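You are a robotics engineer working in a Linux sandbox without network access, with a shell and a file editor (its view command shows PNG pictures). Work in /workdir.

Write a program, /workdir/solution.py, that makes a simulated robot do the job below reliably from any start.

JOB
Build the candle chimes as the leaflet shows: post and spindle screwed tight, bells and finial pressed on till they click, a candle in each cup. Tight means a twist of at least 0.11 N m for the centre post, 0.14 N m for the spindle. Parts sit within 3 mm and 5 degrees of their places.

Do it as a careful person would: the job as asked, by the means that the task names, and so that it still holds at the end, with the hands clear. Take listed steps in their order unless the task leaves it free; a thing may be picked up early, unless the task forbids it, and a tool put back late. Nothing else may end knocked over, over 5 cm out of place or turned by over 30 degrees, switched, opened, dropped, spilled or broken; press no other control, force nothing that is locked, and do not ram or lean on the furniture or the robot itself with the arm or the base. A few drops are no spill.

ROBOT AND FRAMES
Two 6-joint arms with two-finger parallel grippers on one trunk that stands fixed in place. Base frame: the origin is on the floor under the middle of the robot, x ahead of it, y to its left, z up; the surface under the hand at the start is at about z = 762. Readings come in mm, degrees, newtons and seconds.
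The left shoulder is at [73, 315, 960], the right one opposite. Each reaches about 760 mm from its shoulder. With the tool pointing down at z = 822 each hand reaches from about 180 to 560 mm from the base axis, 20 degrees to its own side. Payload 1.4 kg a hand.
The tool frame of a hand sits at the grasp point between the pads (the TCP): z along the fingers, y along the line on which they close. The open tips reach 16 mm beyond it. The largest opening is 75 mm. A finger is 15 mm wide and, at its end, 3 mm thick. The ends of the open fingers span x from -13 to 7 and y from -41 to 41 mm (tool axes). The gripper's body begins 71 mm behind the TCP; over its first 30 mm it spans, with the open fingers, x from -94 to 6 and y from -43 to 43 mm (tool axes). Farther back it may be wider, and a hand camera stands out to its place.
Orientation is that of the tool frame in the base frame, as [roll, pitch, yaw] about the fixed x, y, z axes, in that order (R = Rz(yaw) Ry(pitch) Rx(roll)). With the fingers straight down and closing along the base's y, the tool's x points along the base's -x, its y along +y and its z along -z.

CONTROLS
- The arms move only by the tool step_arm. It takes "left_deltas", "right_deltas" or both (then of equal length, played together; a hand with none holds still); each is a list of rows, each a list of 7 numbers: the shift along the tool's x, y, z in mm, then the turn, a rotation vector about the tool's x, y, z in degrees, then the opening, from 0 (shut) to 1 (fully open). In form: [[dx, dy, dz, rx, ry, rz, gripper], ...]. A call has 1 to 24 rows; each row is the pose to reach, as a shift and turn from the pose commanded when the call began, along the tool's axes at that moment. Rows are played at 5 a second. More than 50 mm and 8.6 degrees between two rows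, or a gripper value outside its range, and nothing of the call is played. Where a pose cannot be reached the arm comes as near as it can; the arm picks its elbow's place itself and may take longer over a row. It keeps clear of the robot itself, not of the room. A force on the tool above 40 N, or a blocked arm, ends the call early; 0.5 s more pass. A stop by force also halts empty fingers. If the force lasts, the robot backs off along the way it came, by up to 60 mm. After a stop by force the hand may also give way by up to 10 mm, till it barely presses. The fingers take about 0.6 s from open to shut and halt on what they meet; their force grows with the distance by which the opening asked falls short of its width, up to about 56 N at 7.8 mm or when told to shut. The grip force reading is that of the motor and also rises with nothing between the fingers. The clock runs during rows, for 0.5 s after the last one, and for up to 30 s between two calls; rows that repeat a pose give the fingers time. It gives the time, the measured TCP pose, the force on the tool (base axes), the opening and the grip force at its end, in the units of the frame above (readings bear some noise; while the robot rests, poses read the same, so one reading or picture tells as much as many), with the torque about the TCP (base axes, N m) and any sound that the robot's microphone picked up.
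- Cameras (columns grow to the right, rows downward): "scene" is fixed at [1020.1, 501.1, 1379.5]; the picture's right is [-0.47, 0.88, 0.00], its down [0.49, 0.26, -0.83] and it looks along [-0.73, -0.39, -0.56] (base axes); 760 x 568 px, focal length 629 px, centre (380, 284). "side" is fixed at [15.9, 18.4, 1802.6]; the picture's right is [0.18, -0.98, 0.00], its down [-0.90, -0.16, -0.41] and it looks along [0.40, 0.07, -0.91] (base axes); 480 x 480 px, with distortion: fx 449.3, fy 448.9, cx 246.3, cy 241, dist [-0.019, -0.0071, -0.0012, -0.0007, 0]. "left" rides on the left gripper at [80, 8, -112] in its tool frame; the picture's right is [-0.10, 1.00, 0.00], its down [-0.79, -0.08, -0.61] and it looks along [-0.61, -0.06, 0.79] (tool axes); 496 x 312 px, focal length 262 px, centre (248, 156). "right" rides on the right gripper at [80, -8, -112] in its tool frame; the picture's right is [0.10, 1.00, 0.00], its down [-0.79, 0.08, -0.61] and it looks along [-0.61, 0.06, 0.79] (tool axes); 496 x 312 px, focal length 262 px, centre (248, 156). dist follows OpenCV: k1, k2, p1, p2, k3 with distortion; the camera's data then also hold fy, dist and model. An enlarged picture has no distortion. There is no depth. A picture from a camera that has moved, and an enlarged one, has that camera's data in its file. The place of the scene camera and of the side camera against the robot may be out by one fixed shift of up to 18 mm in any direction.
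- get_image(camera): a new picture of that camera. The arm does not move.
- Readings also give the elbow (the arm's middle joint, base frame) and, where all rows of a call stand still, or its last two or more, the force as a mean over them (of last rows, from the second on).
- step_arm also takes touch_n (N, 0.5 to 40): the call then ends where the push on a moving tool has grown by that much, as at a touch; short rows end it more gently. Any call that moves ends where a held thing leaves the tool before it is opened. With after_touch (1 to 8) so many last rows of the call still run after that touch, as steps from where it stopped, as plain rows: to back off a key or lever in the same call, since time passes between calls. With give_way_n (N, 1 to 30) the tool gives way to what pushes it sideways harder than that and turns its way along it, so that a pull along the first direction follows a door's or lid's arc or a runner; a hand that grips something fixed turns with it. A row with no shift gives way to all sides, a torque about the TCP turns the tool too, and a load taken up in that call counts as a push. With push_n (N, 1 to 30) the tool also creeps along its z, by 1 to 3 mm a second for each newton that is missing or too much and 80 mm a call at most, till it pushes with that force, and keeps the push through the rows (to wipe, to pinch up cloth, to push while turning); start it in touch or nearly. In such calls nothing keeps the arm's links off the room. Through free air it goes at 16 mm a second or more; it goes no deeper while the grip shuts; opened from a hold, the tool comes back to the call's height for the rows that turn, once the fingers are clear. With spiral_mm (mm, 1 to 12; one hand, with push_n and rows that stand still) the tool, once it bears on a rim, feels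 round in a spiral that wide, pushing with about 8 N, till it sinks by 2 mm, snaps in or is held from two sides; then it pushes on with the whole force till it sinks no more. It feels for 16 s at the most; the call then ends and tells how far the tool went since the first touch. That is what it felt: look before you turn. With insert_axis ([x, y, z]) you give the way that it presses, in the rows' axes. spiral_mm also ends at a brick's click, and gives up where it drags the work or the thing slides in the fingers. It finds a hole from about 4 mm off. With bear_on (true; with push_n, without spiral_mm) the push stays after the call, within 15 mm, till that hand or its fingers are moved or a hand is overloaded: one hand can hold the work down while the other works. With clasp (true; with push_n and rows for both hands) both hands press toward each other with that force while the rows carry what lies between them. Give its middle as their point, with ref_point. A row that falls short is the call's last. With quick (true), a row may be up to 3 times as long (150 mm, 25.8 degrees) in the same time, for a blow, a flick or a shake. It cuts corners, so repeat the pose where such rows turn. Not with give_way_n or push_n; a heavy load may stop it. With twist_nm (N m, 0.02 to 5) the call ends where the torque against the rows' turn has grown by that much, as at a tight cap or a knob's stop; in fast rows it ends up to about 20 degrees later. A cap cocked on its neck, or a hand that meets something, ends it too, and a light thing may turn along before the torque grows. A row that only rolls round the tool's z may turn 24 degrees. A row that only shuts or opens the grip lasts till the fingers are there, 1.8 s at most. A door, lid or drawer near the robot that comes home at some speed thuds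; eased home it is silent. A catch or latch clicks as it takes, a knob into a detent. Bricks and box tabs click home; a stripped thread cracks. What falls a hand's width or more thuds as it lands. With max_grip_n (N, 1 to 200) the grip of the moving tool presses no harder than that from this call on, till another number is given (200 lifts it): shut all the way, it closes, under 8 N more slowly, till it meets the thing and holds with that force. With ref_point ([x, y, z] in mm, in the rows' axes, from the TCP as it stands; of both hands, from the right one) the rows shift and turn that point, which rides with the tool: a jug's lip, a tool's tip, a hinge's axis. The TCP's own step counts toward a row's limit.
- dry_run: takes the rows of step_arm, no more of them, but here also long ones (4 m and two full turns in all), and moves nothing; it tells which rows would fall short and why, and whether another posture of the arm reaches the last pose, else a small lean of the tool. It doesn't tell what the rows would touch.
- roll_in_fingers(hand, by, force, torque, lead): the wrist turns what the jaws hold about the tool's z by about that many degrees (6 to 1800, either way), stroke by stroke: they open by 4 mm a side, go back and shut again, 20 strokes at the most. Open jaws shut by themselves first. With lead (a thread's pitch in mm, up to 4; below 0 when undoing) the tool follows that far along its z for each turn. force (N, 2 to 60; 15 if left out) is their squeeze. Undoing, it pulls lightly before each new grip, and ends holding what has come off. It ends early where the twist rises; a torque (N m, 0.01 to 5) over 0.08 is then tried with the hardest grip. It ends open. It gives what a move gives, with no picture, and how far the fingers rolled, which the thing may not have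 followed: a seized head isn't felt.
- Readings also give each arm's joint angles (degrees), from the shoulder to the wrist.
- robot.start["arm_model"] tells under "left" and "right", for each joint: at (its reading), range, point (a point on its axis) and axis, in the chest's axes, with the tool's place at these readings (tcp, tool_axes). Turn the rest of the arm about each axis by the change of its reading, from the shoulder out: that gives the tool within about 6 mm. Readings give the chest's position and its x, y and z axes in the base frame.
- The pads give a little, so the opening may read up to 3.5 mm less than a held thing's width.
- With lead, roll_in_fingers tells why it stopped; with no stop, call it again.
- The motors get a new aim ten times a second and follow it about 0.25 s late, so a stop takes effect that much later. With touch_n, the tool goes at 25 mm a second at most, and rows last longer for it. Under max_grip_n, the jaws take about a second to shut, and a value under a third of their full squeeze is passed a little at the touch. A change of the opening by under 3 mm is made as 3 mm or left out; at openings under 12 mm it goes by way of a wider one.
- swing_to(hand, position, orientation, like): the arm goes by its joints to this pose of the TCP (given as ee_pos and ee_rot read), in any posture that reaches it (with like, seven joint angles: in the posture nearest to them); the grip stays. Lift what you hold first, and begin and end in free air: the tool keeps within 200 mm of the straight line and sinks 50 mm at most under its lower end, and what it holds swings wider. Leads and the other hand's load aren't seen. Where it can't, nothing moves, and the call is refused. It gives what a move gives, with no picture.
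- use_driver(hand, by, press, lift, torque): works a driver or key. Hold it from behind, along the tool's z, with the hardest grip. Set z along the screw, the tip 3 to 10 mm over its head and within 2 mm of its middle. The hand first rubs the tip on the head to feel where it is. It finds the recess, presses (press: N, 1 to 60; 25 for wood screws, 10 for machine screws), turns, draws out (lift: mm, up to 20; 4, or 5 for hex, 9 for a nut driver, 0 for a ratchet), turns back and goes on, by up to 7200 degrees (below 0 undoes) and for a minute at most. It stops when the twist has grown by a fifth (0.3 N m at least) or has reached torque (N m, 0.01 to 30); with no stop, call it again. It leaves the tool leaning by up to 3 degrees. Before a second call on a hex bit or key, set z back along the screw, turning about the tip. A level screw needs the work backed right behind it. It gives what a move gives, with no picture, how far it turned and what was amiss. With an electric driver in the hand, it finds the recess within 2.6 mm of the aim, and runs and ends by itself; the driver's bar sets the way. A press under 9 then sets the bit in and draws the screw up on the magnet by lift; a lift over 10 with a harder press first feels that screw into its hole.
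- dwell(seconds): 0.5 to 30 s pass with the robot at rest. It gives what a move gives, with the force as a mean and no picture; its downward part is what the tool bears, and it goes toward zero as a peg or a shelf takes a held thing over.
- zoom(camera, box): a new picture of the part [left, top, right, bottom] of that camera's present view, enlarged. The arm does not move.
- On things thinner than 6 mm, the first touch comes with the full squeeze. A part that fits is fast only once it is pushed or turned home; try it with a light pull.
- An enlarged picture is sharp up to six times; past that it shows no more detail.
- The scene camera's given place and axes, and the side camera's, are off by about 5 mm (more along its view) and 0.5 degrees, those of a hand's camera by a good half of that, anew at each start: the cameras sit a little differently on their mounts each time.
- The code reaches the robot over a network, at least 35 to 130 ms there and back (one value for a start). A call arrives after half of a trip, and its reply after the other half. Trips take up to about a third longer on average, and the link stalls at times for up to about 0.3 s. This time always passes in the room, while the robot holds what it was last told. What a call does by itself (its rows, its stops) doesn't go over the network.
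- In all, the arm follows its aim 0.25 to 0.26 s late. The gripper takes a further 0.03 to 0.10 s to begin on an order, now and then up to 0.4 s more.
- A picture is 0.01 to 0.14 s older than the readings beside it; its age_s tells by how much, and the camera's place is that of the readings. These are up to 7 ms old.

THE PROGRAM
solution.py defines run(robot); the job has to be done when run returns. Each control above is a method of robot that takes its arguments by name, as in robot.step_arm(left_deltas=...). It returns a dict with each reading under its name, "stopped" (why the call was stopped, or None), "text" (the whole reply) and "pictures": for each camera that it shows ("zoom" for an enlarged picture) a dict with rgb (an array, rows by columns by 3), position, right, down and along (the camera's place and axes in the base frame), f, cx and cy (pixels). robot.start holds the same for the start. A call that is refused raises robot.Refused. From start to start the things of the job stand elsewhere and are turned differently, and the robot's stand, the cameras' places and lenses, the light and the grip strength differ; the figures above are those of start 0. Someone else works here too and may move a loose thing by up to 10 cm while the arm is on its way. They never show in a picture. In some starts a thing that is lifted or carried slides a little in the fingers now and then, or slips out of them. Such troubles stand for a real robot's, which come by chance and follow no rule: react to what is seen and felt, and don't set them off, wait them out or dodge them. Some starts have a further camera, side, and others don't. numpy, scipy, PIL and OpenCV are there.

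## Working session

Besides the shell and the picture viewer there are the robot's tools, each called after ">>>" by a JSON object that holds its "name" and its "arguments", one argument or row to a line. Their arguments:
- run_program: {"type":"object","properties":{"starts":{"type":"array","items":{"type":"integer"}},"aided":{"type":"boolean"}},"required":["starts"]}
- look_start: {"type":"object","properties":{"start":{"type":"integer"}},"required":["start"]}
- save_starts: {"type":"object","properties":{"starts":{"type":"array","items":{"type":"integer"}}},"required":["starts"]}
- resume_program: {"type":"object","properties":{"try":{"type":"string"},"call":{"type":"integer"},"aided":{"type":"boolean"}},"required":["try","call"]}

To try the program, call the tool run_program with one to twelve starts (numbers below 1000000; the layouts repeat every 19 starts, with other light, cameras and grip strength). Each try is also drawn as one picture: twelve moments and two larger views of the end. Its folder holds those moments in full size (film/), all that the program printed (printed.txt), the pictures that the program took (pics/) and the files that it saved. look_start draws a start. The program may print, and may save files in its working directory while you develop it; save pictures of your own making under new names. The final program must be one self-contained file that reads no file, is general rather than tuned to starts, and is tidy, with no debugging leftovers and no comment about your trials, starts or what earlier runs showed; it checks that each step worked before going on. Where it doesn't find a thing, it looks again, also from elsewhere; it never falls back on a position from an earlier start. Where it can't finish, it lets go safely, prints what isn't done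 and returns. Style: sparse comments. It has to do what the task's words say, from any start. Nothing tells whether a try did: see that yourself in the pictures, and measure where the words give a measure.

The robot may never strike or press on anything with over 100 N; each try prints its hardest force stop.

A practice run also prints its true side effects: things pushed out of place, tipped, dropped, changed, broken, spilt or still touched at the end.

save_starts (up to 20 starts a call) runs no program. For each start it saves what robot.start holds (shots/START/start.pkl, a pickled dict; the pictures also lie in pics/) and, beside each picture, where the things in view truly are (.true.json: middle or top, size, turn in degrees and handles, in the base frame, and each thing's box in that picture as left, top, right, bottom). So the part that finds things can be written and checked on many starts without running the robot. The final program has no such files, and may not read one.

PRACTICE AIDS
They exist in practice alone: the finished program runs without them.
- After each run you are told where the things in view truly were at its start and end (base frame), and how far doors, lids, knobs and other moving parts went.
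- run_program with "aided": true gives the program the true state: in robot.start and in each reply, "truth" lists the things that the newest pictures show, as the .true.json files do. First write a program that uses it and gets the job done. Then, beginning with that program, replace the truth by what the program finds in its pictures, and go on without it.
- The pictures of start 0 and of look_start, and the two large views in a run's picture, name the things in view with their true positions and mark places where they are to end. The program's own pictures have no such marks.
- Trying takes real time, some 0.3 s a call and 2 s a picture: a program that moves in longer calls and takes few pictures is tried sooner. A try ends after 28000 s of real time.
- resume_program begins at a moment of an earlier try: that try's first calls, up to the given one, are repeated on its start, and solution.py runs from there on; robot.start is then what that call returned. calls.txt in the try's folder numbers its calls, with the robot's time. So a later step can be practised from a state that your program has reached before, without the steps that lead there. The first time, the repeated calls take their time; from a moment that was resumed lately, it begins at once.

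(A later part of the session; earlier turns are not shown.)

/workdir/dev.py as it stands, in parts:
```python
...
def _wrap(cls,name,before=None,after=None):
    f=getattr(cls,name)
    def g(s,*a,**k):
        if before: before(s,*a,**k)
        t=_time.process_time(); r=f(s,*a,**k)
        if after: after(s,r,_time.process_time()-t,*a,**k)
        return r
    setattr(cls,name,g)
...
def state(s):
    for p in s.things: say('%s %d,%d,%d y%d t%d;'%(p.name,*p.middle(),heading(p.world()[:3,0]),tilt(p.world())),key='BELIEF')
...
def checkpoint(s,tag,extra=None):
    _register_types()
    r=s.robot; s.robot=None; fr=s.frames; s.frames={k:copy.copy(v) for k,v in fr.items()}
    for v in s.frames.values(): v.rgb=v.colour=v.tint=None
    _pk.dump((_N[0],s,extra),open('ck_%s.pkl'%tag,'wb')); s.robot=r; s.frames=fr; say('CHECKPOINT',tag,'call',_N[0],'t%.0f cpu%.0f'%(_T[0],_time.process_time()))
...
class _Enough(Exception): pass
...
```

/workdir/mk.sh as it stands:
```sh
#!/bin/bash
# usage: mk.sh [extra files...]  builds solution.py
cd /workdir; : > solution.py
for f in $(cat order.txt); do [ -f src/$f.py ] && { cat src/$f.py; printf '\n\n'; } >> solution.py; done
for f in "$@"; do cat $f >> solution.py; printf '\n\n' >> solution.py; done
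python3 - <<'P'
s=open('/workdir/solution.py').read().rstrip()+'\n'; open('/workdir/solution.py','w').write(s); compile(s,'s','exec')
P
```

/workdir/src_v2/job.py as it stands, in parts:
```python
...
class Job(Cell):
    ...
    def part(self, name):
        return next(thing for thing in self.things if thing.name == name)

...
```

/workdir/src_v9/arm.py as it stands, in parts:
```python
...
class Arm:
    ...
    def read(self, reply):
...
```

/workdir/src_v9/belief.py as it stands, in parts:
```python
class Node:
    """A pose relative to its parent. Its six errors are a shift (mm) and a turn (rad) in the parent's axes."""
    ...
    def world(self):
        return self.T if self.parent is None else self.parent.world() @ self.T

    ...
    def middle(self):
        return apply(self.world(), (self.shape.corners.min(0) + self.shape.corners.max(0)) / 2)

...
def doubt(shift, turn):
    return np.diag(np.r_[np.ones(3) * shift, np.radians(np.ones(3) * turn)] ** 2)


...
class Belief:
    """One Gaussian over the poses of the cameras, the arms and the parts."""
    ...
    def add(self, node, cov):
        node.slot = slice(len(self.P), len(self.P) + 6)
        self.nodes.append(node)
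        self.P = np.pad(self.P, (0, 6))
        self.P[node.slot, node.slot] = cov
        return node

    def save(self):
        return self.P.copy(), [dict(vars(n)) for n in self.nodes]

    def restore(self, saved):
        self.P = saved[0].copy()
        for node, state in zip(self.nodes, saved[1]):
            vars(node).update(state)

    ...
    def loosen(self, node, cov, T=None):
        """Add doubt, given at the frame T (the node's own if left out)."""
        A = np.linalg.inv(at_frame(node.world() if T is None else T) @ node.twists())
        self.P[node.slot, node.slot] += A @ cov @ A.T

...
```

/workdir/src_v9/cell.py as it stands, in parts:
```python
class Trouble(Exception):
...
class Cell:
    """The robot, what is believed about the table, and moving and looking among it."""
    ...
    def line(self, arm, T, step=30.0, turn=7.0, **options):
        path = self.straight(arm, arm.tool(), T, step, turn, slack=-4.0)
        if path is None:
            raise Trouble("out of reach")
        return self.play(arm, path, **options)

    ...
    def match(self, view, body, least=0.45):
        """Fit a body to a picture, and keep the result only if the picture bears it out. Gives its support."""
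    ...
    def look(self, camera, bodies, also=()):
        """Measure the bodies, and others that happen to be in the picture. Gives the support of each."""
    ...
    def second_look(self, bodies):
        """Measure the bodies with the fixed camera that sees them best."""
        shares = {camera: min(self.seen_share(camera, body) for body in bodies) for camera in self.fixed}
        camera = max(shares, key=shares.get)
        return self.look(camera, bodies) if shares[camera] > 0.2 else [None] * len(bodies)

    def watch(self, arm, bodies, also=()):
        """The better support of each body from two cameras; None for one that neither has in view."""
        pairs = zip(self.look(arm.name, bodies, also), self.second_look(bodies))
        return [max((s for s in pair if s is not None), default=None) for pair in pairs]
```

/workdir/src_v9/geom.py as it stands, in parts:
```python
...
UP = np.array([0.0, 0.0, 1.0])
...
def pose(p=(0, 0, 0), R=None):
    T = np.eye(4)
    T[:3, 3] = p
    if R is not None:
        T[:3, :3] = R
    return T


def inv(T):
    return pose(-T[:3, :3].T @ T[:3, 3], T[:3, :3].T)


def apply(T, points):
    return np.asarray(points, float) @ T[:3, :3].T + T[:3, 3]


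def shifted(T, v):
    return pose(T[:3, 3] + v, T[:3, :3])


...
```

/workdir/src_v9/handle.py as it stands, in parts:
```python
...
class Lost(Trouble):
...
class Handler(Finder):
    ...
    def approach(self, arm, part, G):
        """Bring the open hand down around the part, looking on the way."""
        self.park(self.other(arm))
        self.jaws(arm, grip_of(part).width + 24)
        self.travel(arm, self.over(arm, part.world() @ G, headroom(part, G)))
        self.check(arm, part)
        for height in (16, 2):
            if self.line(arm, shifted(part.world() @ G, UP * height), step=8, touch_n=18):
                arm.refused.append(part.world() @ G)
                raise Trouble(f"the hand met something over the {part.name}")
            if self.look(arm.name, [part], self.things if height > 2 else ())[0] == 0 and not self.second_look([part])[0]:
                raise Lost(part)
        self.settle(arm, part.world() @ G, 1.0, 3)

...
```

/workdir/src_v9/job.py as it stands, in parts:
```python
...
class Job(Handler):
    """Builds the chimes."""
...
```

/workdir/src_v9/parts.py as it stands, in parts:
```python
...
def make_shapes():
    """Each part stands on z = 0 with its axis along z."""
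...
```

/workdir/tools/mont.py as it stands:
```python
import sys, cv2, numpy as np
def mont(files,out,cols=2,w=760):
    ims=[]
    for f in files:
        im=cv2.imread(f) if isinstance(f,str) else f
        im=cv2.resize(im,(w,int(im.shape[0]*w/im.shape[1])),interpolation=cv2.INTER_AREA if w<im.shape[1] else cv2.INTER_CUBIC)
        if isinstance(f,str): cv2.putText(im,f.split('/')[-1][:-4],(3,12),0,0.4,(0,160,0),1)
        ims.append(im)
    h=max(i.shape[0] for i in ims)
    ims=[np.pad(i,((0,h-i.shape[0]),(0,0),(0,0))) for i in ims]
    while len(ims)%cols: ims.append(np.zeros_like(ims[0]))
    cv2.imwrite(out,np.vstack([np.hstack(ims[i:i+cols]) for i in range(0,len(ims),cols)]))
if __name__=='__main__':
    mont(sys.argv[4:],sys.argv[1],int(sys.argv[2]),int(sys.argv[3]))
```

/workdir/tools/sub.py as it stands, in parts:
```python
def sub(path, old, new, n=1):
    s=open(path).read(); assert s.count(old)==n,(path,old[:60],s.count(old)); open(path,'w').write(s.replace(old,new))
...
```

View /tmp/m.png

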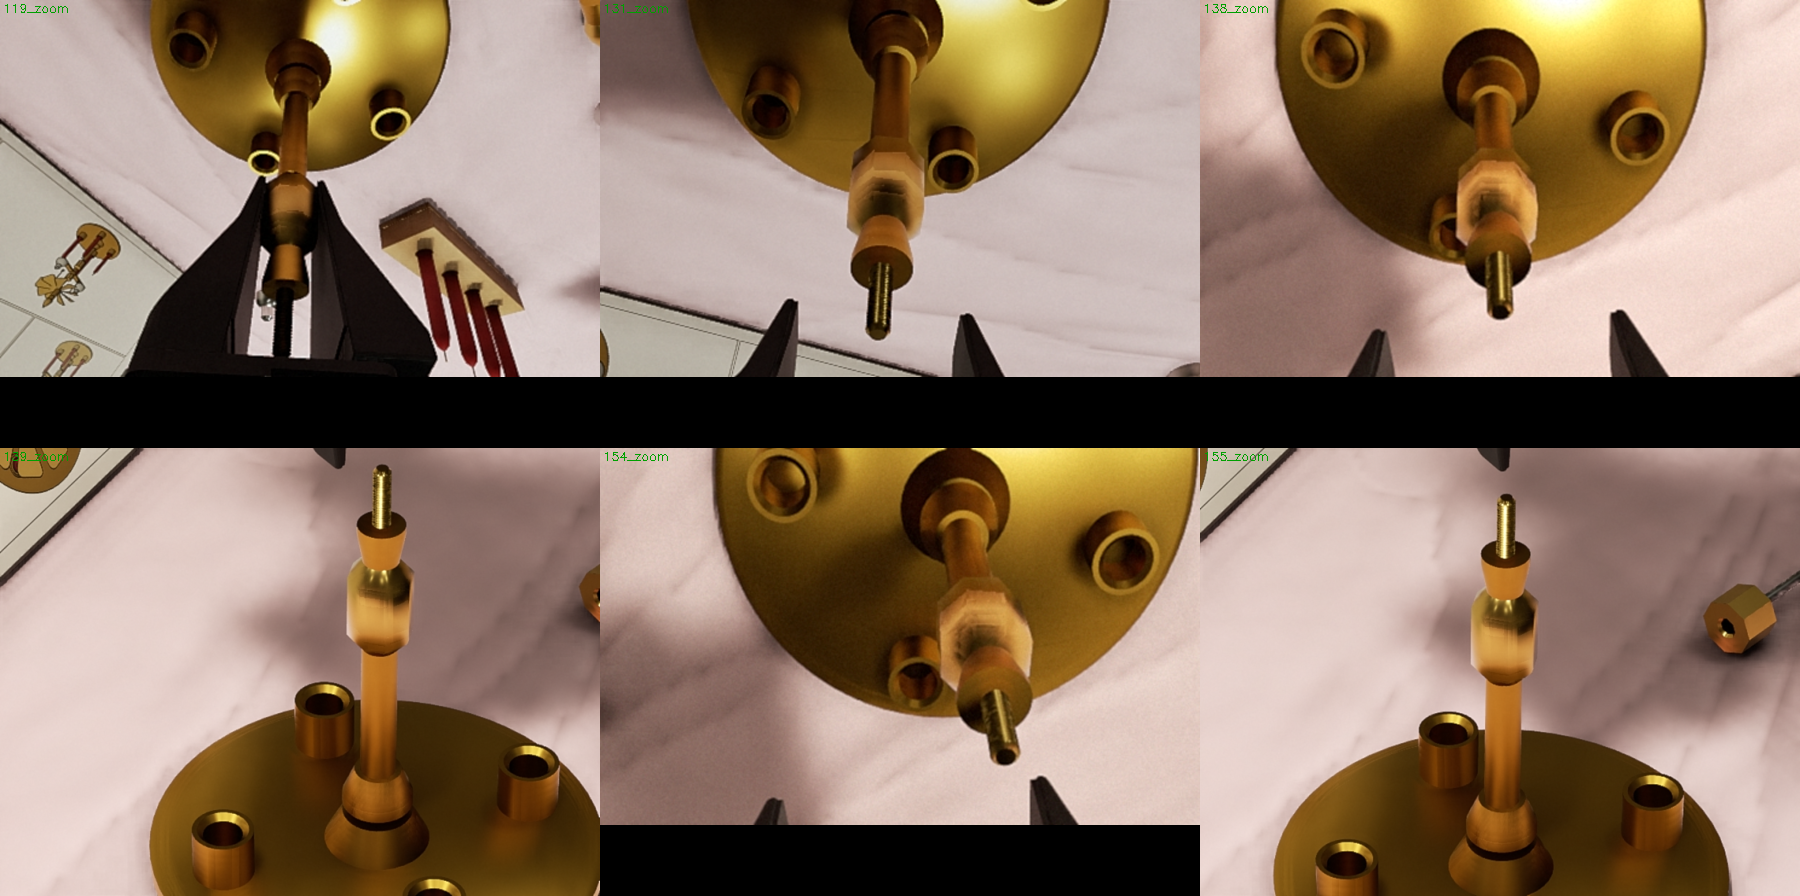

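```bash
cd /workdir && cat exp/cfg.py && cat dev.py | head -120 && sed -n '/^def register/,$p' src/sight.py
```

```text
UNTIL=99
import pickle as _pk, sys as _sys, types as _ty, os as _os, time as _time, traceback as _tb
np.set_printoptions(suppress=True,linewidth=200,precision=1)
_LOG=open('log.txt','w')
_OPEN=[None]
def say(*a,key=None):
    if key is None or key!=_OPEN[0]: print(file=_LOG); key and print(key,end=' ',file=_LOG)
    _OPEN[0]=key; print(*a,end=' ',file=_LOG,flush=True)
_DUMP=open('calls.pkl','wb'); _N=[0]; _T=[0.]
def _short(a): return ' '.join(('%s=%s'%(k[:6],v) if not k.endswith('deltas') else '%s%d %.1fmm %.1fd g%.0f'%(k[0].upper(),len(v),np.linalg.norm(v[-1][:3]),np.linalg.norm(v[-1][3:6]),75*v[-1][6])) for k,v in a.items() if k not in('box','insert_axis','position','orientation','like') and v is not None)
_call=Cell.call
def _c(s,name,**a):
    try: r=_call(s,name,**a)
    except Trouble as e: say('  REFUSED',name,e); raise
    _N[0]+=1
    if 'truth' in r: s.truth=r['truth']
    if name not in('zoom','get_image'): _pk.dump((_N[0],name,a,{k:v for k,v in r.items() if k not in('pictures','truth')}),_DUMP); _DUMP.flush()
    if name=='dry_run':
        if 'fall short' in r['text']: say('  #%d dry_run'%_N[0],r['text'][:260].replace('\n',' '))
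    elif name not in('zoom','get_image'):
        h=[x for x in s.arms if x.name+'_deltas' in a or a.get('hand')==x.name]
        x=h[0] if h else s.arms[1]; _T[0]=r['time_s']
        std={'stops so far','time_s','stopped','text','pictures','truth','chest position','chest axes'}
        extra={k:v for k,v in r.items() if k not in std and not k.startswith('stopped') and not k.startswith(('left_','right_')) and 'joints allow' not in k}
        say('  #%d t%.0f %s > %.1f %.1f %.1f F%.0f,%.0f,%.0f M%.2f op%.1f sq%.0f %s %s'%(_N[0],r['time_s'],_short(a),*x.tool()[:3,3],*r[x.name+'_contact_force'],x.torque[2],x.opening,r[x.name+'_gripper_force'],(r['stopped'] or '').replace('stopped in ','').replace(' hand)',')')[:90],extra or ''))
    return r
Cell.call=_c
_reg=register
def register(belief,view,body,bodies):
    before=inv(view.camera.world())@body.world(); t=_reg(belief,view,body,bodies)
    if not hasattr(view,'im'):
        view.im=np.ascontiguousarray(view.rgb[...,::-1]).copy(); view.n=_N[0]; view.k=0
    if t is not None:
        uv=view.pixels(apply(body.world(),t.local))[0]
        for p,k,o in zip(uv,t.agreement(),t.outer):
            c=((0,255,0) if o else (255,255,0)) if k>.4 else ((0,0,255) if o else (255,0,255))
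            cv2.circle(view.im,tuple(np.round(p*8).astype(int)),6,c,-1,cv2.LINE_AA,3)
        d=gap(before,inv(view.camera.world())@body.world())
        view.k+=1; cv2.putText(view.im,'%s %.2f s%.1f'%(body.name,t.support(),t.surprise),(2,11*view.k),0,.38,(255,0,0))
        say('%s %.0f%s/%.1f'%(body.name[:4],100*t.support(),'!%.0f'%t.surprise if t.surprise>3 else '',d[0]),key='   @%d %s:'%(view.n,view.camera.name))
    cv2.imwrite('v%04d_%s.jpg'%(view.n,view.camera.name),view.im,[1,88])
    return t
def _wrap(cls,name,before=None,after=None):
    f=getattr(cls,name)
    def g(s,*a,**k):
        if before: before(s,*a,**k)
        t=_time.process_time(); r=f(s,*a,**k)
        if after: after(s,r,_time.process_time()-t,*a,**k)
        return r
    setattr(cls,name,g)
def _gd(G):
    z=G[:3,2]; return 'lean %.0f toward %.0f'%(180-tilt(G),heading(G[:3,1])-90)
def _off(T): return '%.1f,%.1f,%.1f tilt %.1f yaw %.0f'%(*T[:3,3],tilt(T),heading(T[:3,0]))
_wrap(Chart,'guesses',after=lambda s,r,t,fam,*a: say(' guess %s %s cpu%.1f'%(fam[0].name,'%.2f at %s'%(r[0][0],r[0][1][:3,3]) if r else None,t)))
_wrap(Finder,'confirm',after=lambda s,r,t,ch,p,*a: say(' confirm',p.name,r,p.middle() if r else ''))
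_wrap(Finder,'chart',after=lambda s,r,t,c: (say(' chart',c,'@%d'%_N[0]),cv2.imwrite('c%04d_%s.jpg'%(_N[0],c),r.view.rgb[...,::-1],[1,90])))
_wrap(Cell,'route',after=lambda s,r,t,a,g,m,*x: (r is None or len(r)>2 or t>1) and say(' route',a.name,r and len(r),'cpu%.1f'%t))
_wrap(Job,'lean',after=lambda s,r,t,p: say(' LEAN',p.name,'%.1f'%r))
_wrap(Finder,'sweep',before=lambda s,t: say('SWEEP',t))
_wrap(Handler,'choose',after=lambda s,r,t,*o: say(' OPTION cpu%.0f:'%t,r and '%.0f %s %s'%(r[0],r[1].name,[(_gd(T),T[:3,3]) for T,_ in r.stops])))
for _n in('take','grasp','move','put_aside','release','check','approach'): _wrap(Handler,_n,before=lambda s,*a,_n=_n,**k: say('-- %s'%_n,*[x.name for x in a if hasattr(x,'name')]))
for _n in('enter','start_thread','screw','press','stays','tighten','true_up','trace','inspect'): _wrap(Job,_n,before=lambda s,*a,_n=_n,**k: say('-- %s'%_n,*[x.name for x in a if hasattr(x,'name')]))
_wrap(Handler,'lift',after=lambda s,r,t,a,p,G: say(' in hand',_off(G@p.T)))
_wrap(Handler,'refit',after=lambda s,r,t,a: say(' REFIT',r,a.held.name,'pad in part %s cpu%.1f'%(apply(inv(a.held.T),PAD),t),'lean %.0f'%(180-tilt(inv(a.held.T)))))
_wrap(Job,'hover',after=lambda s,r,t,a,h,l,z: say(' hover',_off(offset(a.held,h,l))))
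_wrap(Handler,'sink',after=lambda s,r,t,a,h,l: say(' sunk',_off(offset(a.held,h,l))))
_wrap(Job,'tighten',after=lambda s,r,t,*a: say(' tight',r))
_wrap(Job,'verify',after=lambda s,r,t,a,p,spot,z: say(' VERIFIED',p.name,_off(offset(p,s.holder(p),pose([*spot,z])))))
_wrap(Job,'recover',before=lambda s,e: say('TROUBLE',repr(e),'t%.0f #%d'%(_T[0],_N[0]),' <'.join('%s:%d'%(f.name,f.lineno) for f in _tb.extract_tb(e.__traceback__)[::-1] if f.name!='g')))
_NAMES={'chime base':'base','centre post':'post','bell arm':'arm','vane wheel':'wheel','spindle':'spindle','flame finial':'finial','bell':'bell','chime candle':'candle','candle rack':'rack','leaflet':'leaflet'}
def tell(s,names=None):
    for o in getattr(s,'truth',None) or []:
        n=_NAMES.get(o['name'])
        if n and (names is None or n in names): say('%s %d,%d,%d y%d t%d f%d;'%(n,*o['centre'],o['yaw'],o['tilt'],o['foot_top_z'][0]),key='    TRUE')
def state(s):
    for p in s.things: say('%s %d,%d,%d y%d t%d;'%(p.name,*p.middle(),heading(p.world()[:3,0]),tilt(p.world())),key='BELIEF')
_mod=_ty.ModuleType('devmod'); _sys.modules['devmod']=_mod
def _register_types():
    for k,v in list(globals().items()):
        if isinstance(v,type) and v.__module__ in(__name__,'builtins','devmod') and v.__qualname__==k and k[0]!='_':
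            try: v.__module__='devmod'; setattr(_mod,k,v)
            except TypeError: pass
def checkpoint(s,tag,extra=None):
    _register_types()
    r=s.robot; s.robot=None; fr=s.frames; s.frames={k:copy.copy(v) for k,v in fr.items()}
    for v in s.frames.values(): v.rgb=v.colour=v.tint=None
    _pk.dump((_N[0],s,extra),open('ck_%s.pkl'%tag,'wb')); s.robot=r; s.frames=fr; say('CHECKPOINT',tag,'call',_N[0],'t%.0f cpu%.0f'%(_T[0],_time.process_time()))
def resume(robot,path):
    _register_types()
    _N[0],s,extra=_pk.load(open(path,'rb')); s.robot=robot; s.shapes=make_shapes()
    for b in s.parts: b.shape=s.shapes[b.name]
    s.stand.shape=make_stand(0); s.stand_as_screen=Node(np.eye(4),None,make_stand(5),'stand'); vars(s).setdefault('cups',{}); 'area' in vars(s) or setattr(s,'area',list(itertools.product(range(290,520,35),np.arange(*s.span,35)))); [vars(a).setdefault('refused',[]) for a in s.arms]
    if 'left_ee_pos' in robot.start:
        for a in s.arms: a.read(robot.start)
    return s,extra
RESUME=None; NO_SIDE=lambda st: False; UNTIL=99; HOOK=None; _STEPS=[]; _SEEN=set()
class _Enough(Exception): pass
def _before(s,st):
    k=[x.text for x in _STEPS].index(st.text)
    if k not in _SEEN: _SEEN.add(k); state(s); checkpoint(s,str(k),(k,[x.spot for x in _STEPS]))
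    if k>=UNTIL: raise _Enough()
    say('STEP',k,st.text)
_wrap(Job,'perform',before=_before)
def run(robot):
    try:
        if RESUME:
            job,(k0,spots)=resume(robot,RESUME)
        else:
            if NO_SIDE(robot.start): robot.start['pictures'].pop('side',None); say('NO SIDE')
            job=Job(robot); job.survey(); spots=None
        _STEPS[:]=job.steps()
        if spots is not None: _STEPS[:]=[st._replace(spot=c) for st,c in zip(_STEPS,spots)]
        if HOOK: HOOK(job)
        job.build(_STEPS)
        say('DONE'); state(job)
    except _Enough: pass
    except Trouble as e:
        say('STOPPED',repr(e),_tb.format_exc()); print('stopped',e)
    except Exception:
        say('CRASH',_tb.format_exc()); print('crash',_tb.format_exc()[-300:]); return
    job.withdraw(); import resource; say('END t%.0f cpu%.0f MB%d'%(_T[0],_time.process_time(),resource.getrusage(0).ru_maxrss/1024))
def register(belief, view, body, bodies):
    """Fit a body to a picture and update the belief. Gives the last trace, or None if too little is in view."""
    trace = Trace(view, body, bodies, most=220)
    if len(trace.uv) < 14:
        return None
    M = pixel_rates(belief, view, body, trace.local.mean(0))
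    cov = M @ belief.P @ M.T
    if np.trace(cov) > (1.2 * trace.scale) ** 2:
        slide(belief, trace, cov)
    J = trace.rates() @ belief.relative(body, view.camera)
    reach = np.sqrt(np.percentile(((J @ belief.P) * J).sum(1), 90)) / trace.scale
    x = np.zeros(len(belief.P))
    for sigma in [s for s in (6.0, 3.5, 2.0, 1.2) if s < 1.5 * reach] + [0.7, 0.4, 0.25]:
        trace = Trace(view, body, bodies)
        if len(trace.uv) < 10:
            return None
        trace.match(int(np.clip(2.8 * sigma * trace.scale, 5, 70)))
        M = belief.relative(body, view.camera)
        PM = belief.P @ M.T
        for _ in range(3):
            H, g = trace.evidence(sigma)
            gain = PM @ np.linalg.inv(np.eye(6) + H @ M @ PM)
            step = gain @ (g + H @ M @ x) - x
            belief.shift(step)
            x += step
    belief.P = belief.P - gain @ H @ PM.T
    belief.P = (belief.P + belief.P.T) / 2
    trace.surprise = float(np.sqrt(max(0.0, M @ x @ np.linalg.solve(M @ PM + np.eye(6) * 1e-12, M @ x))))
    return trace
```

```bash
cd /workdir && cat > exp/stop.py <<'P'
def _halt(s,*a,**k):
    if _N[0]>122: state(s); raise _Enough()
_wrap(Handler,'approach',before=_halt)
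_wrap(Job,'screw',before=lambda s,p,*a: checkpoint(s,'screw',(0,[x.spot for x in _STEPS])))
Job.withdraw=lambda s: None
def _halt2(s,*a,**k):
    if _N[0]>135: raise _Enough()
_wrap(Cell,'shoot',before=_halt2)
P
./mk.sh dev.py exp/stop.py
```

```text
(no output)
```

>>> {"name": "run_program", "arguments": {
  "starts": [208],
  "aided": true
}}

```text
start 208: the program ran to its end; ended at 201 s after 144 calls; force stops 0; side effects: none; picture: runs/047_start208/film.png
truly, at the start (base frame, mm): chime base middle [408.0, 61.0, 779.0], turned -100.0 degrees; chime candle middle [381.0, 377.0, 818.0], turned -80.0 degrees; chime candle middle [389.0, 333.0, 818.0], turned -80.0 degrees; chime candle middle [397.0, 289.0, 818.0], turned -80.0 degrees; chime candle middle [405.0, 244.0, 818.0], turned -80.0 degrees; bell arm middle [219.0, -39.0, 775.0], turned 95.0 degrees; vane wheel middle [308.0, -259.0, 806.0], turned -175.0 degrees; centre post middle [443.0, -109.0, 830.0], turned -83.0 degrees; spindle middle [345.0, -127.0, 773.0], turned -151.0 degrees; bell middle [599.0, 282.0, 777.0], turned -113.0 degrees; bell middle [260.0, 189.0, 777.0], turned -51.0 degrees; flame finial middle [271.0, 122.0, 771.0], turned 100.0 degrees; candle rack middle [393.0, 311.0, 775.0], turned -80.0 degrees
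truly, at the end (base frame, mm): chime base middle [408.0, 61.0, 779.0], turned -100.0 degrees; chime candle middle [381.0, 377.0, 818.0], turned -80.0 degrees; chime candle middle [389.0, 333.0, 818.0], turned -80.0 degrees; chime candle middle [397.0, 289.0, 818.0], turned -80.0 degrees; chime candle middle [405.0, 244.0, 818.0], turned -80.0 degrees; bell arm middle [219.0, -39.0, 775.0], turned 95.0 degrees; vane wheel middle [308.0, -259.0, 806.0], turned -175.0 degrees; centre post middle [408.0, 61.0, 856.0], turned 87.0 degrees; spindle middle [345.0, -127.0, 773.0], turned -151.0 degrees; bell middle [599.0, 282.0, 777.0], turned -113.0 degrees; bell middle [260.0, 189.0, 777.0], turned -51.0 degrees; flame finial middle [271.0, 122.0, 771.0], turned 100.0 degrees; candle rack middle [393.0, 311.0, 775.0], turned -80.0 degrees; leaflet middle [689.0, -27.0, 895.0], turned -103.0 degrees; votive box middle [-85.0, -570.0, 761.0], turned 176.0 degrees
```

```bash
cd /workdir && cp final_046.py solution.py && sed -n '/^STEP 0/,$p' runs/047_start208/log.txt | cut -c1-200 | tail -75; ls runs/047_start208 | grep '^v' | tail -14
```

```text
   @76 right: fing 87/1.1 fing 76/0.2 post 81/0.6 base 86/0.2 
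  #77 t114 R3 14.9mm 0.3d g44 touch_=18 > 436.8 -112.1 849.0 F4,2,-0 M-0.06 op44.0 sq0   
   @78 right: fing 80/0.1 fing 75/0.2 post 79/1.1 
  #79 t115 R2 1.4mm 0.1d g44 > 435.6 -110.4 846.8 F-1,0,-0 M-0.01 op44.0 sq0   
  #80 t116 R2 1.0mm 0.2d g44 > 436.1 -110.1 845.5 F0,-0,-1 M-0.01 op44.0 sq0   
  #81 t117 R2 1.4mm 0.1d g44 > 436.5 -110.8 845.6 F-1,1,0 M-0.04 op44.0 sq0   
  #82 t120 R3 0.0mm 0.0d g0 max_gr=25 > 437.0 -110.9 847.4 F-1,0,-0 M0.00 op20.0 sq22   
  #83 t122 R6 47.4mm 0.2d g0 > 434.6 -112.6 886.5 F1,0,-2 M-0.02 op20.0 sq22   
   @84 right: fing 65/0.1 fing 60/0.1 post 63/0.7 post 63/0.8 
 in hand 0.9,0.0,0.3 tilt 0.5 yaw 0 
 route right 3 cpu0.1 
  #85 t125 R10 173.8mm 18.2d g0 > 400.1 56.0 893.1 F4,2,-0 M0.05 op20.0 sq22   
-- enter right base 
   @86 right: fing 66/0.1 fing 63/0.0 base 87/2.4 post 59/0.2 post 60/0.3 cand 88/0.4 cand 83/0.1 cand 77/0.2 cand 64/0.1 
  #87 t126 R2 11.5mm 0.6d g0 > 401.1 59.5 880.5 F7,7,0 M-0.04 op20.0 sq23   
  #88 t127 R1 2.0mm 0.2d g0 > 400.4 59.3 878.4 F-1,-1,-2 M0.02 op20.0 sq22   
  #89 t128 R2 3.1mm 0.2d g0 > 400.1 60.0 881.1 F-6,-6,-2 M0.03 op20.0 sq22   
  #90 t129 R1 0.7mm 0.1d g0 > 399.0 59.7 881.6 F2,3,0 M0.03 op20.0 sq22   
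  #91 t130 R1 1.1mm 0.2d g0 > 398.6 59.4 882.5 F3,2,-1 M-0.01 op20.0 sq23   
   @92 right: fing 66/0.1 fing 64/0.1 base 85/0.3 post 57/0.0 post 58/0.1 cand 88/0.1 cand 85/0.1 cand 80/0.1 cand 71/0.2 bell 44/17.6 cand 88/0.3 cand 85/0.1 cand 79/0.2 cand 71/0.2 bell 44/17.6 base
  #93 t132 R1 1.5mm 0.3d g0 > 398.4 59.2 884.0 F-5,-6,-4 M0.09 op20.0 sq22   
  #94 t133 R1 1.8mm 0.4d g0 > 399.7 59.5 887.0 F0,-1,-1 M0.01 op20.0 sq22   
   @95 right: fing 66/0.1 fing 63/0.1 base 86/0.7 post 59/0.0 post 60/0.1 cand 89/0.3 cand 86/0.1 cand 79/0.1 cand 73/0.2 bell 54/20.8 cand 88/1.0 cand 85/0.1 cand 79/0.1 cand 74/0.2 bell 53/21.0 base
  #96 t134 R1 3.0mm 0.5d g0 > 400.1 59.5 887.5 F2,2,-0 M0.00 op20.0 sq22   
  #97 t135 R1 1.5mm 0.1d g0 > 399.5 59.4 885.8 F-3,-2,-1 M-0.01 op20.0 sq22   
  #98 t136 R1 0.8mm 0.1d g0 > 399.2 59.7 885.7 F-1,-1,-0 M0.00 op20.0 sq23   
  #99 t137 R1 0.7mm 0.1d g0 > 399.6 59.7 884.3 F-2,-2,-1 M-0.01 op20.0 sq22   
  #100 t138 R1 0.2mm 0.1d g0 > 399.1 61.3 883.9 F-7,-7,-2 M0.03 op20.0 sq22   
 hover 0.3,1.4,9.8 tilt 0.2 yaw 1 
  #101 t139 R3 4.1mm 0.1d g0 > 399.8 59.8 878.6 F1,2,-0 M-0.05 op20.0 sq22   
  #102 t140 R1 2.0mm 0.1d g0 > 399.9 59.5 875.2 F7,7,1 M0.01 op20.0 sq23   
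  #103 t141 R1 1.9mm 0.1d g0 > 398.8 60.1 875.1 F6,5,3 M0.04 op20.0 sq22   
  #104 t142 R3 3.7mm 0.1d g0 > 399.5 59.7 874.2 F0,-1,1 M-0.01 op20.0 sq22   
  #105 t143 R3 2.9mm 0.1d g0 > 399.4 59.8 874.1 F2,2,3 M0.01 op20.0 sq23   
 sunk -0.1,0.2,0.1 tilt 0.2 yaw 1 
   @106 right: fing 66/0.1 fing 64/0.1 base 84/0.4 post 57/0.0 post 58/0.2 
  #113 t147 R7 3.1mm 48.1d g0 twist_=0.2 > 398.2 62.0 875.0 F7,6,2 M0.09 op20.0 sq22   
-- release right base 
  #114 t148 R1 1.0mm 0.4d g0 > 398.3 61.8 874.5 F-2,-3,-2 M0.02 op20.0 sq23   
  #115 t150 R3 0.0mm 0.0d g36 > 398.6 61.6 874.6 F-0,-0,-0 M0.02 op37.0 sq0   
  #116 t152 R8 61.0mm 0.4d g36 > 399.7 62.4 936.9 F1,1,1 M-0.03 op37.0 sq0   
   @117 right: fing 95/0.1 fing 96/0.0 base 91/2.1 post 79/0.4 
 VERIFIED post -0.0,-0.0,0.1 tilt 0.1 yaw 13 
    TRUE post 408,61,856 y-110 t0 f788; 
CHECKPOINT screw call 117 t152 cpu31 
-- screw post 
 route right 3 cpu3.2 
  #118 t162 R24 543.7mm 39.9d g36 > 279.2 -465.0 998.8 F3,-1,1 M-0.04 op37.0 sq0   
  #119 t163 R3 30.2mm 4.0d g36 > 250.5 -468.8 985.1 F0,1,-1 M-0.02 op37.0 sq0   
-- approach left post 
  #122 t164 L1 0.0mm 0.0d g44 > 248.7 471.1 986.7 F0,0,0 M0.00 op44.0 sq0   
  #123 t168 L14 451.4mm 75.1d g44 > 398.9 65.6 959.3 F-1,1,-0 M-0.02 op44.0 sq0   
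-- check left post 
   @124 left: fing 82/1.2 fing 86/0.2 post 75/2.3 base 91/0.7 
   @125 scene: post 73/13.0 
   @126 scene: base 80/1.6 bell 70/0.2 arm 85/0.6 spin 80/2.4 fini 71/0.4 bell 79/0.3 
  #127 t172 L10 66.8mm 3.4d g44 touch_=18 > 400.4 62.8 890.3 F0,0,1 M-0.05 op44.0 sq0   
   @128 left: fing 77/0.1 fing 76/0.3 post 65/0.6 post 66/0.7 base 90/0.4 
  #129 t174 L3 14.9mm 0.8d g44 touch_=18 > 400.1 61.4 877.6 F-1,0,1 M0.00 op44.0 sq0   
   @130 left: fing 70/0.1 fing 67/0.2 post 67/0.4 post 67/0.5 
  #131 t175 L2 2.0mm 0.3d g44 > 400.0 61.6 873.8 F0,0,-0 M-0.02 op44.0 sq0   
  #132 t176 L2 1.4mm 0.1d g44 > 400.5 62.4 873.5 F-0,1,0 M-0.02 op44.0 sq0   
  #133 t177 L2 1.4mm 0.1d g44 > 400.2 62.3 873.0 F2,-1,-0 M0.02 op44.0 sq0   
  #134 t180 L12 4.6mm 87.5d g44 > 400.9 59.6 874.6 F-0,0,-1 M-0.07 op44.0 sq0   
   @135 left: fing 76/0.1 fing 73/0.1 base 85/3.4 post 75/0.1 fini 76/0.6 
  #136 t182 L2 4.2mm 0.2d g44 > 401.6 61.0 874.3 F2,-1,-0 M0.04 op44.0 sq0   
  #137 t183 L2 0.8mm 0.1d g44 > 402.0 61.2 875.8 F-3,2,-0 M0.04 op44.0 sq0   
  #138 t184 L2 0.7mm 0.1d g44 > 401.6 60.4 876.0 F3,-1,0 M0.02 op44.0 sq0   
  #139 t186 L3 0.0mm 0.0d g0 max_gr=25 > 401.6 60.9 876.4 F-0,-1,0 M-0.02 op20.2 sq21   
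  #140 t188 L4 14.1mm 2.0d g0 > 400.7 60.5 875.4 F-2,2,4 M-0.03 op20.2 sq21   
  #141 t193 L22 9.6mm 167.9d g0 twist_=0.18 > 400.7 59.9 875.7 F2,-3,6 M0.11 op20.0 sq22   
  #142 t195 L4 11.3mm 1.5d g0 > 400.9 60.4 876.0 F-1,1,-0 M-0.05 op20.0 sq22   
  #143 t196 L2 0.0mm 0.0d g40 > 401.1 60.2 876.2 F-1,1,-1 M-0.02 op41.0 sq0   
  #144 t201 L22 7.8mm 167.9d g40 > 403.1 63.3 874.4 F5,-4,-0 M-0.09 op41.0 sq0   
END t201 cpu37 MB403 
v0076_right.jpg
v0078_right.jpg
v0084_right.jpg
v0086_right.jpg
v0092_right.jpg
v0095_right.jpg
v0106_right.jpg
v0117_right.jpg
v0124_left.jpg
v0125_scene.jpg
v0126_scene.jpg
v0128_left.jpg
v0130_left.jpg
v0135_left.jpg
```

```bash
cd /workdir && python3 - <<'P'
exec(open('/workdir/tools/sub.py').read())
sub('src/cell.py','''        pairs = zip(self.look(arm.name, bodies, also), self.second_look(bodies))
        return [max((s for s in pair if s is not None), default=None) for pair in pairs]
''','''        def from_hand(body):
            return apply(inv(arm.tool()), body.middle())

        near = self.look(arm.name, bodies, also)
        sure = {body: from_hand(body) for body, s in zip(bodies, near) if s and s > 0.55 and body is not arm.held}
        before = self.belief.save()
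        far = self.second_look(bodies)
        # Where the two disagree, the near view counts, and it is the fixed camera that stands elsewhere.
        if any(np.linalg.norm(from_hand(body) - place) > 8 for body, place in sure.items()):
            self.belief.restore(before)
            for camera in self.fixed:
                self.belief.loosen(self.cameras[camera], doubt(10, 0.6))
            far = self.second_look(bodies)
        return [max((s for s in pair if s is not None), default=None) for pair in zip(near, far)]
''',1)
sub('src/handle.py','''            if self.line(arm, shifted(part.world() @ G, UP * height), step=8, touch_n=18):
                arm.refused.append(part.world() @ G)
                raise Trouble(f"the hand met something over the {part.name}")
''','''            goal = shifted(part.world() @ G, UP * height)
            met = self.line(arm, goal, step=8, touch_n=18)
            if met or arm.tool()[2, 3] > goal[2, 3] + 14:
                arm.refused.append(part.world() @ G)
                raise Trouble(f"the hand met something over the {part.name}") if met else Lost(part)
''',1)
P
./mk.sh && python3 - <<'P'
import sys; sys.path.insert(0,'/workdir')
import numpy as np, solution as S
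class A:
    name='left'; held=None
    def tool(s): return S.pose([400,0,950])
c=S.Cell.__new__(S.Cell); c.belief=S.Belief(); sh=S.make_shapes()
c.cameras={'scene':c.belief.add(S.Node(S.pose([1000,500,1400]),name='scene'),S.doubt(1,.1))}; c.fixed=['scene']
b=c.belief.add(S.Node(S.pose([400,0,762]),None,sh['post'],'post'),S.doubt(1,1))
c.look=lambda cam,bs,also=():[0.8]
n=[0]
def sl(bs):
    n[0]+=1
    if n[0]==1: b.T=S.shifted(b.T,[0,20,0])
    return [0.9]
c.second_look=sl
print(c.watch(A(),[b]),n,b.T[:3,3],np.sqrt(np.diag(c.belief.P))[:6]); print(c.watch(A(),[b]),n)
P
python3 - <<'P'
import re,glob
w=[]
for f in sorted(glob.glob('/workdir/runs/0[34]*/log.txt')):
    L=open(f).read().split('\n')
    for i,l in enumerate(L):
        if l.startswith('-- check') and any(x.startswith('-- approach') for x in L[max(0,i-6):i]):
            z=[]
            for x in L[i+1:i+22]:
                if x.startswith(('TROUBLE','--')): break
                m=re.match(r'\s+#\d+ t\d+ [LR]\d+ ([\d.]+)mm [\d.]+d g(\d+)(.*)> (\S+) (\S+) (\S+) F',x)
                if m:
                    if m[2]=='0' or len(z)==5: break
                    z.append(float(m[6]))
            if len(z)>=3: w.append((z[0]-16-z[-1],z[1]-2-z[-1],f[14:28],i))
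import numpy as np
print(len(w)); print(sorted(w)[-6:]); print(sorted(w,key=lambda r:r[1])[-6:])
P
```

```text
[0.9] [2] [400.   0. 762.] [10.04987562 10.04987562 10.04987562  0.01061642  0.01061642  0.01061642]
[0.9] [3]
941
[(5.5, 6.100000000000023, '032_start70/lo', 679), (5.600000000000023, 4.399999999999977, '037_start105/l', 1136), (5.7999999999999545, -0.10000000000002274, '030_start52/lo', 267), (6.5, -0.09999999999990905, '031_start60/lo', 1118), (7.7000000000000455, 5.2000000000000455, '031_start65/lo', 778), (8.0, 1.7000000000000455, '040_start130/l', 85)]
[(-4.199999999999932, 5.0, '040_start121/l', 520), (2.800000000000068, 5.100000000000023, '037_start103/l', 580), (7.7000000000000455, 5.2000000000000455, '031_start65/lo', 778), (5.5, 6.100000000000023, '032_start70/lo', 679), (2.8999999999999773, 6.2000000000000455, '035_start71/lo', 240), (1.7999999999999545, 6.899999999999977, '032_start94/lo', 1122)]
```

View /workdir/runs/046_start212/film.png

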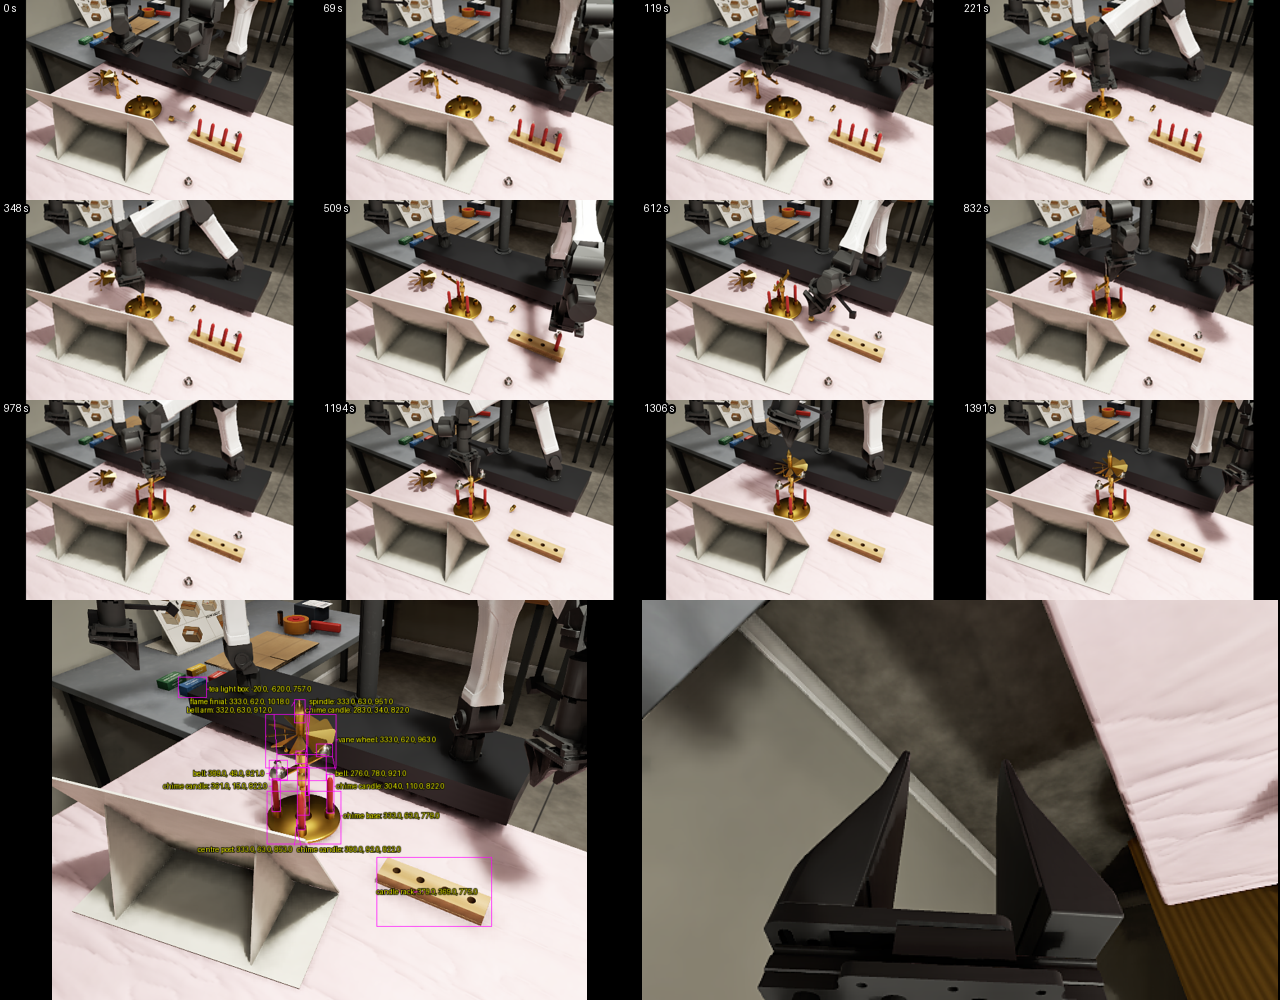

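```bash
cd /workdir && awk '$2>825 && $2<985' runs/046_start212/calls.txt | awk '{printf "%s:%d:%s ", $1,$2,substr($4,1,2)}'; echo; python3 - <<'P'
import glob,re,os,sys
sys.path.insert(0,'/workdir/tools')
from mont import mont
d='/workdir/runs/046_start212/'
calls=[l.split() for l in open(d+'calls.txt') if re.match(r'\d+ ',l)]
pc=[(int(c[0]),float(c[1])) for c in calls if c[3] in('zoom','get_image')]
files=sorted(glob.glob(d+'pics/*.png'),key=lambda f:int(os.path.basename(f).split('_')[0]))
print(len(pc),len(files))
files=[f for f in files if not os.path.basename(f).startswith('000')]
print(len(files))
sel=[(f,t) for f,(n,t) in zip(files[::-1],pc[::-1]) if 825<t<985][::-1]
print([(os.path.basename(f)[:-4],t) for f,t in sel])
mont([f for f,t in sel][:36],'/tmp/m.png',6,310)
P
```

```text
620:826:st 621:827:st 622:832:st 623:832:zo 624:834:st 625:835:st 626:836:st 627:838:st 628:840:st 629:847:st 630:848:st 631:849:st 632:854:st 633:855:zo 634:858:st 635:864:st 636:865:st 637:868:st 638:868:zo 639:869:zo 640:869:zo 641:874:zo 642:874:dr 643:875:dr 644:875:st 645:877:st 646:877:zo 647:878:zo 648:878:ge 649:882:st 650:882:zo 651:884:st 652:884:zo 653:885:st 654:886:st 655:887:st 656:890:st 657:890:zo 658:891:st 659:892:st 660:895:st 661:896:st 662:901:st 663:903:st 664:904:st 665:909:st 666:909:zo 667:911:st 668:913:st 669:915:st 670:920:st 671:921:st 672:923:st 673:928:st 674:928:zo 675:930:st 676:931:st 677:932:st 678:934:st 679:936:st 680:943:st 681:944:st 682:945:st 683:951:st 684:951:zo 685:953:st 686:954:st 687:956:st 688:958:st 689:963:st 690:965:st 691:966:st 692:971:st 693:971:zo 694:973:st 695:974:st 696:976:st 697:977:st 698:984:st 
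316 320
316
[('671_zoom', 832.4), ('681_zoom', 855.0), ('686_zoom', 868.9), ('687_zoom', 869.2), ('688_zoom', 869.6), ('689_zoom', 874.1), ('695_zoom', 877.5), ('696_zoom', 878.2), ('697_scene', 878.4), ('699_zoom', 882.6), ('701_zoom', 884.4), ('706_zoom', 890.2), ('715_zoom', 909.3), ('724_zoom', 928.2), ('734_zoom', 951.1), ('743_zoom', 971.5)]
```

View /tmp/m.png

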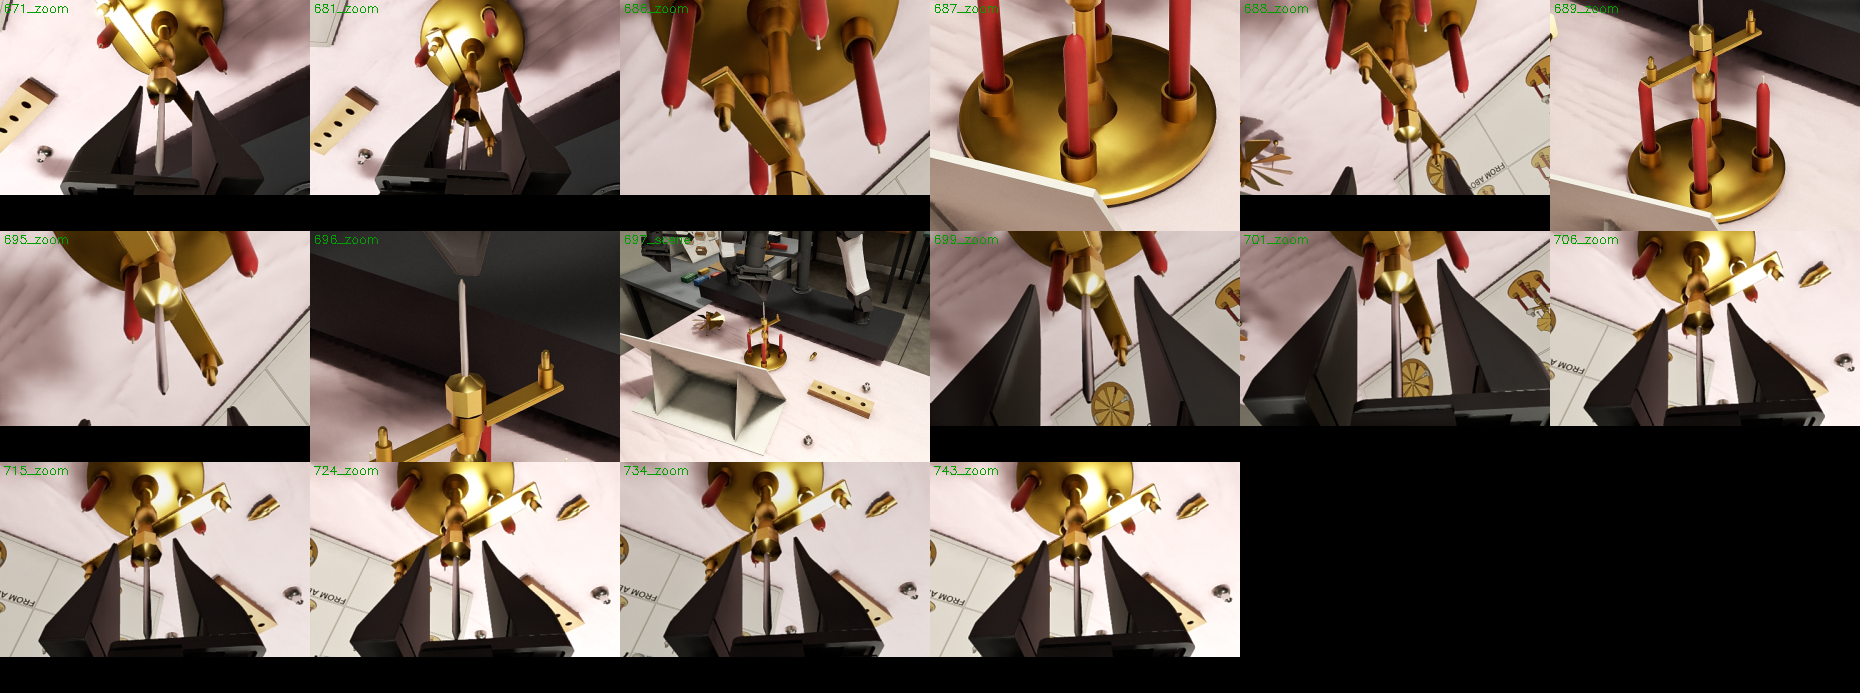

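```bash
cd /workdir && ./mk.sh && cp solution.py final_048.py && diff final_046.py solution.py | wc -l && grep -nE "open\(|pickle|say\(|truth" solution.py; python3 -c "import solution; print('ok')"
```

```text
28
ok
```

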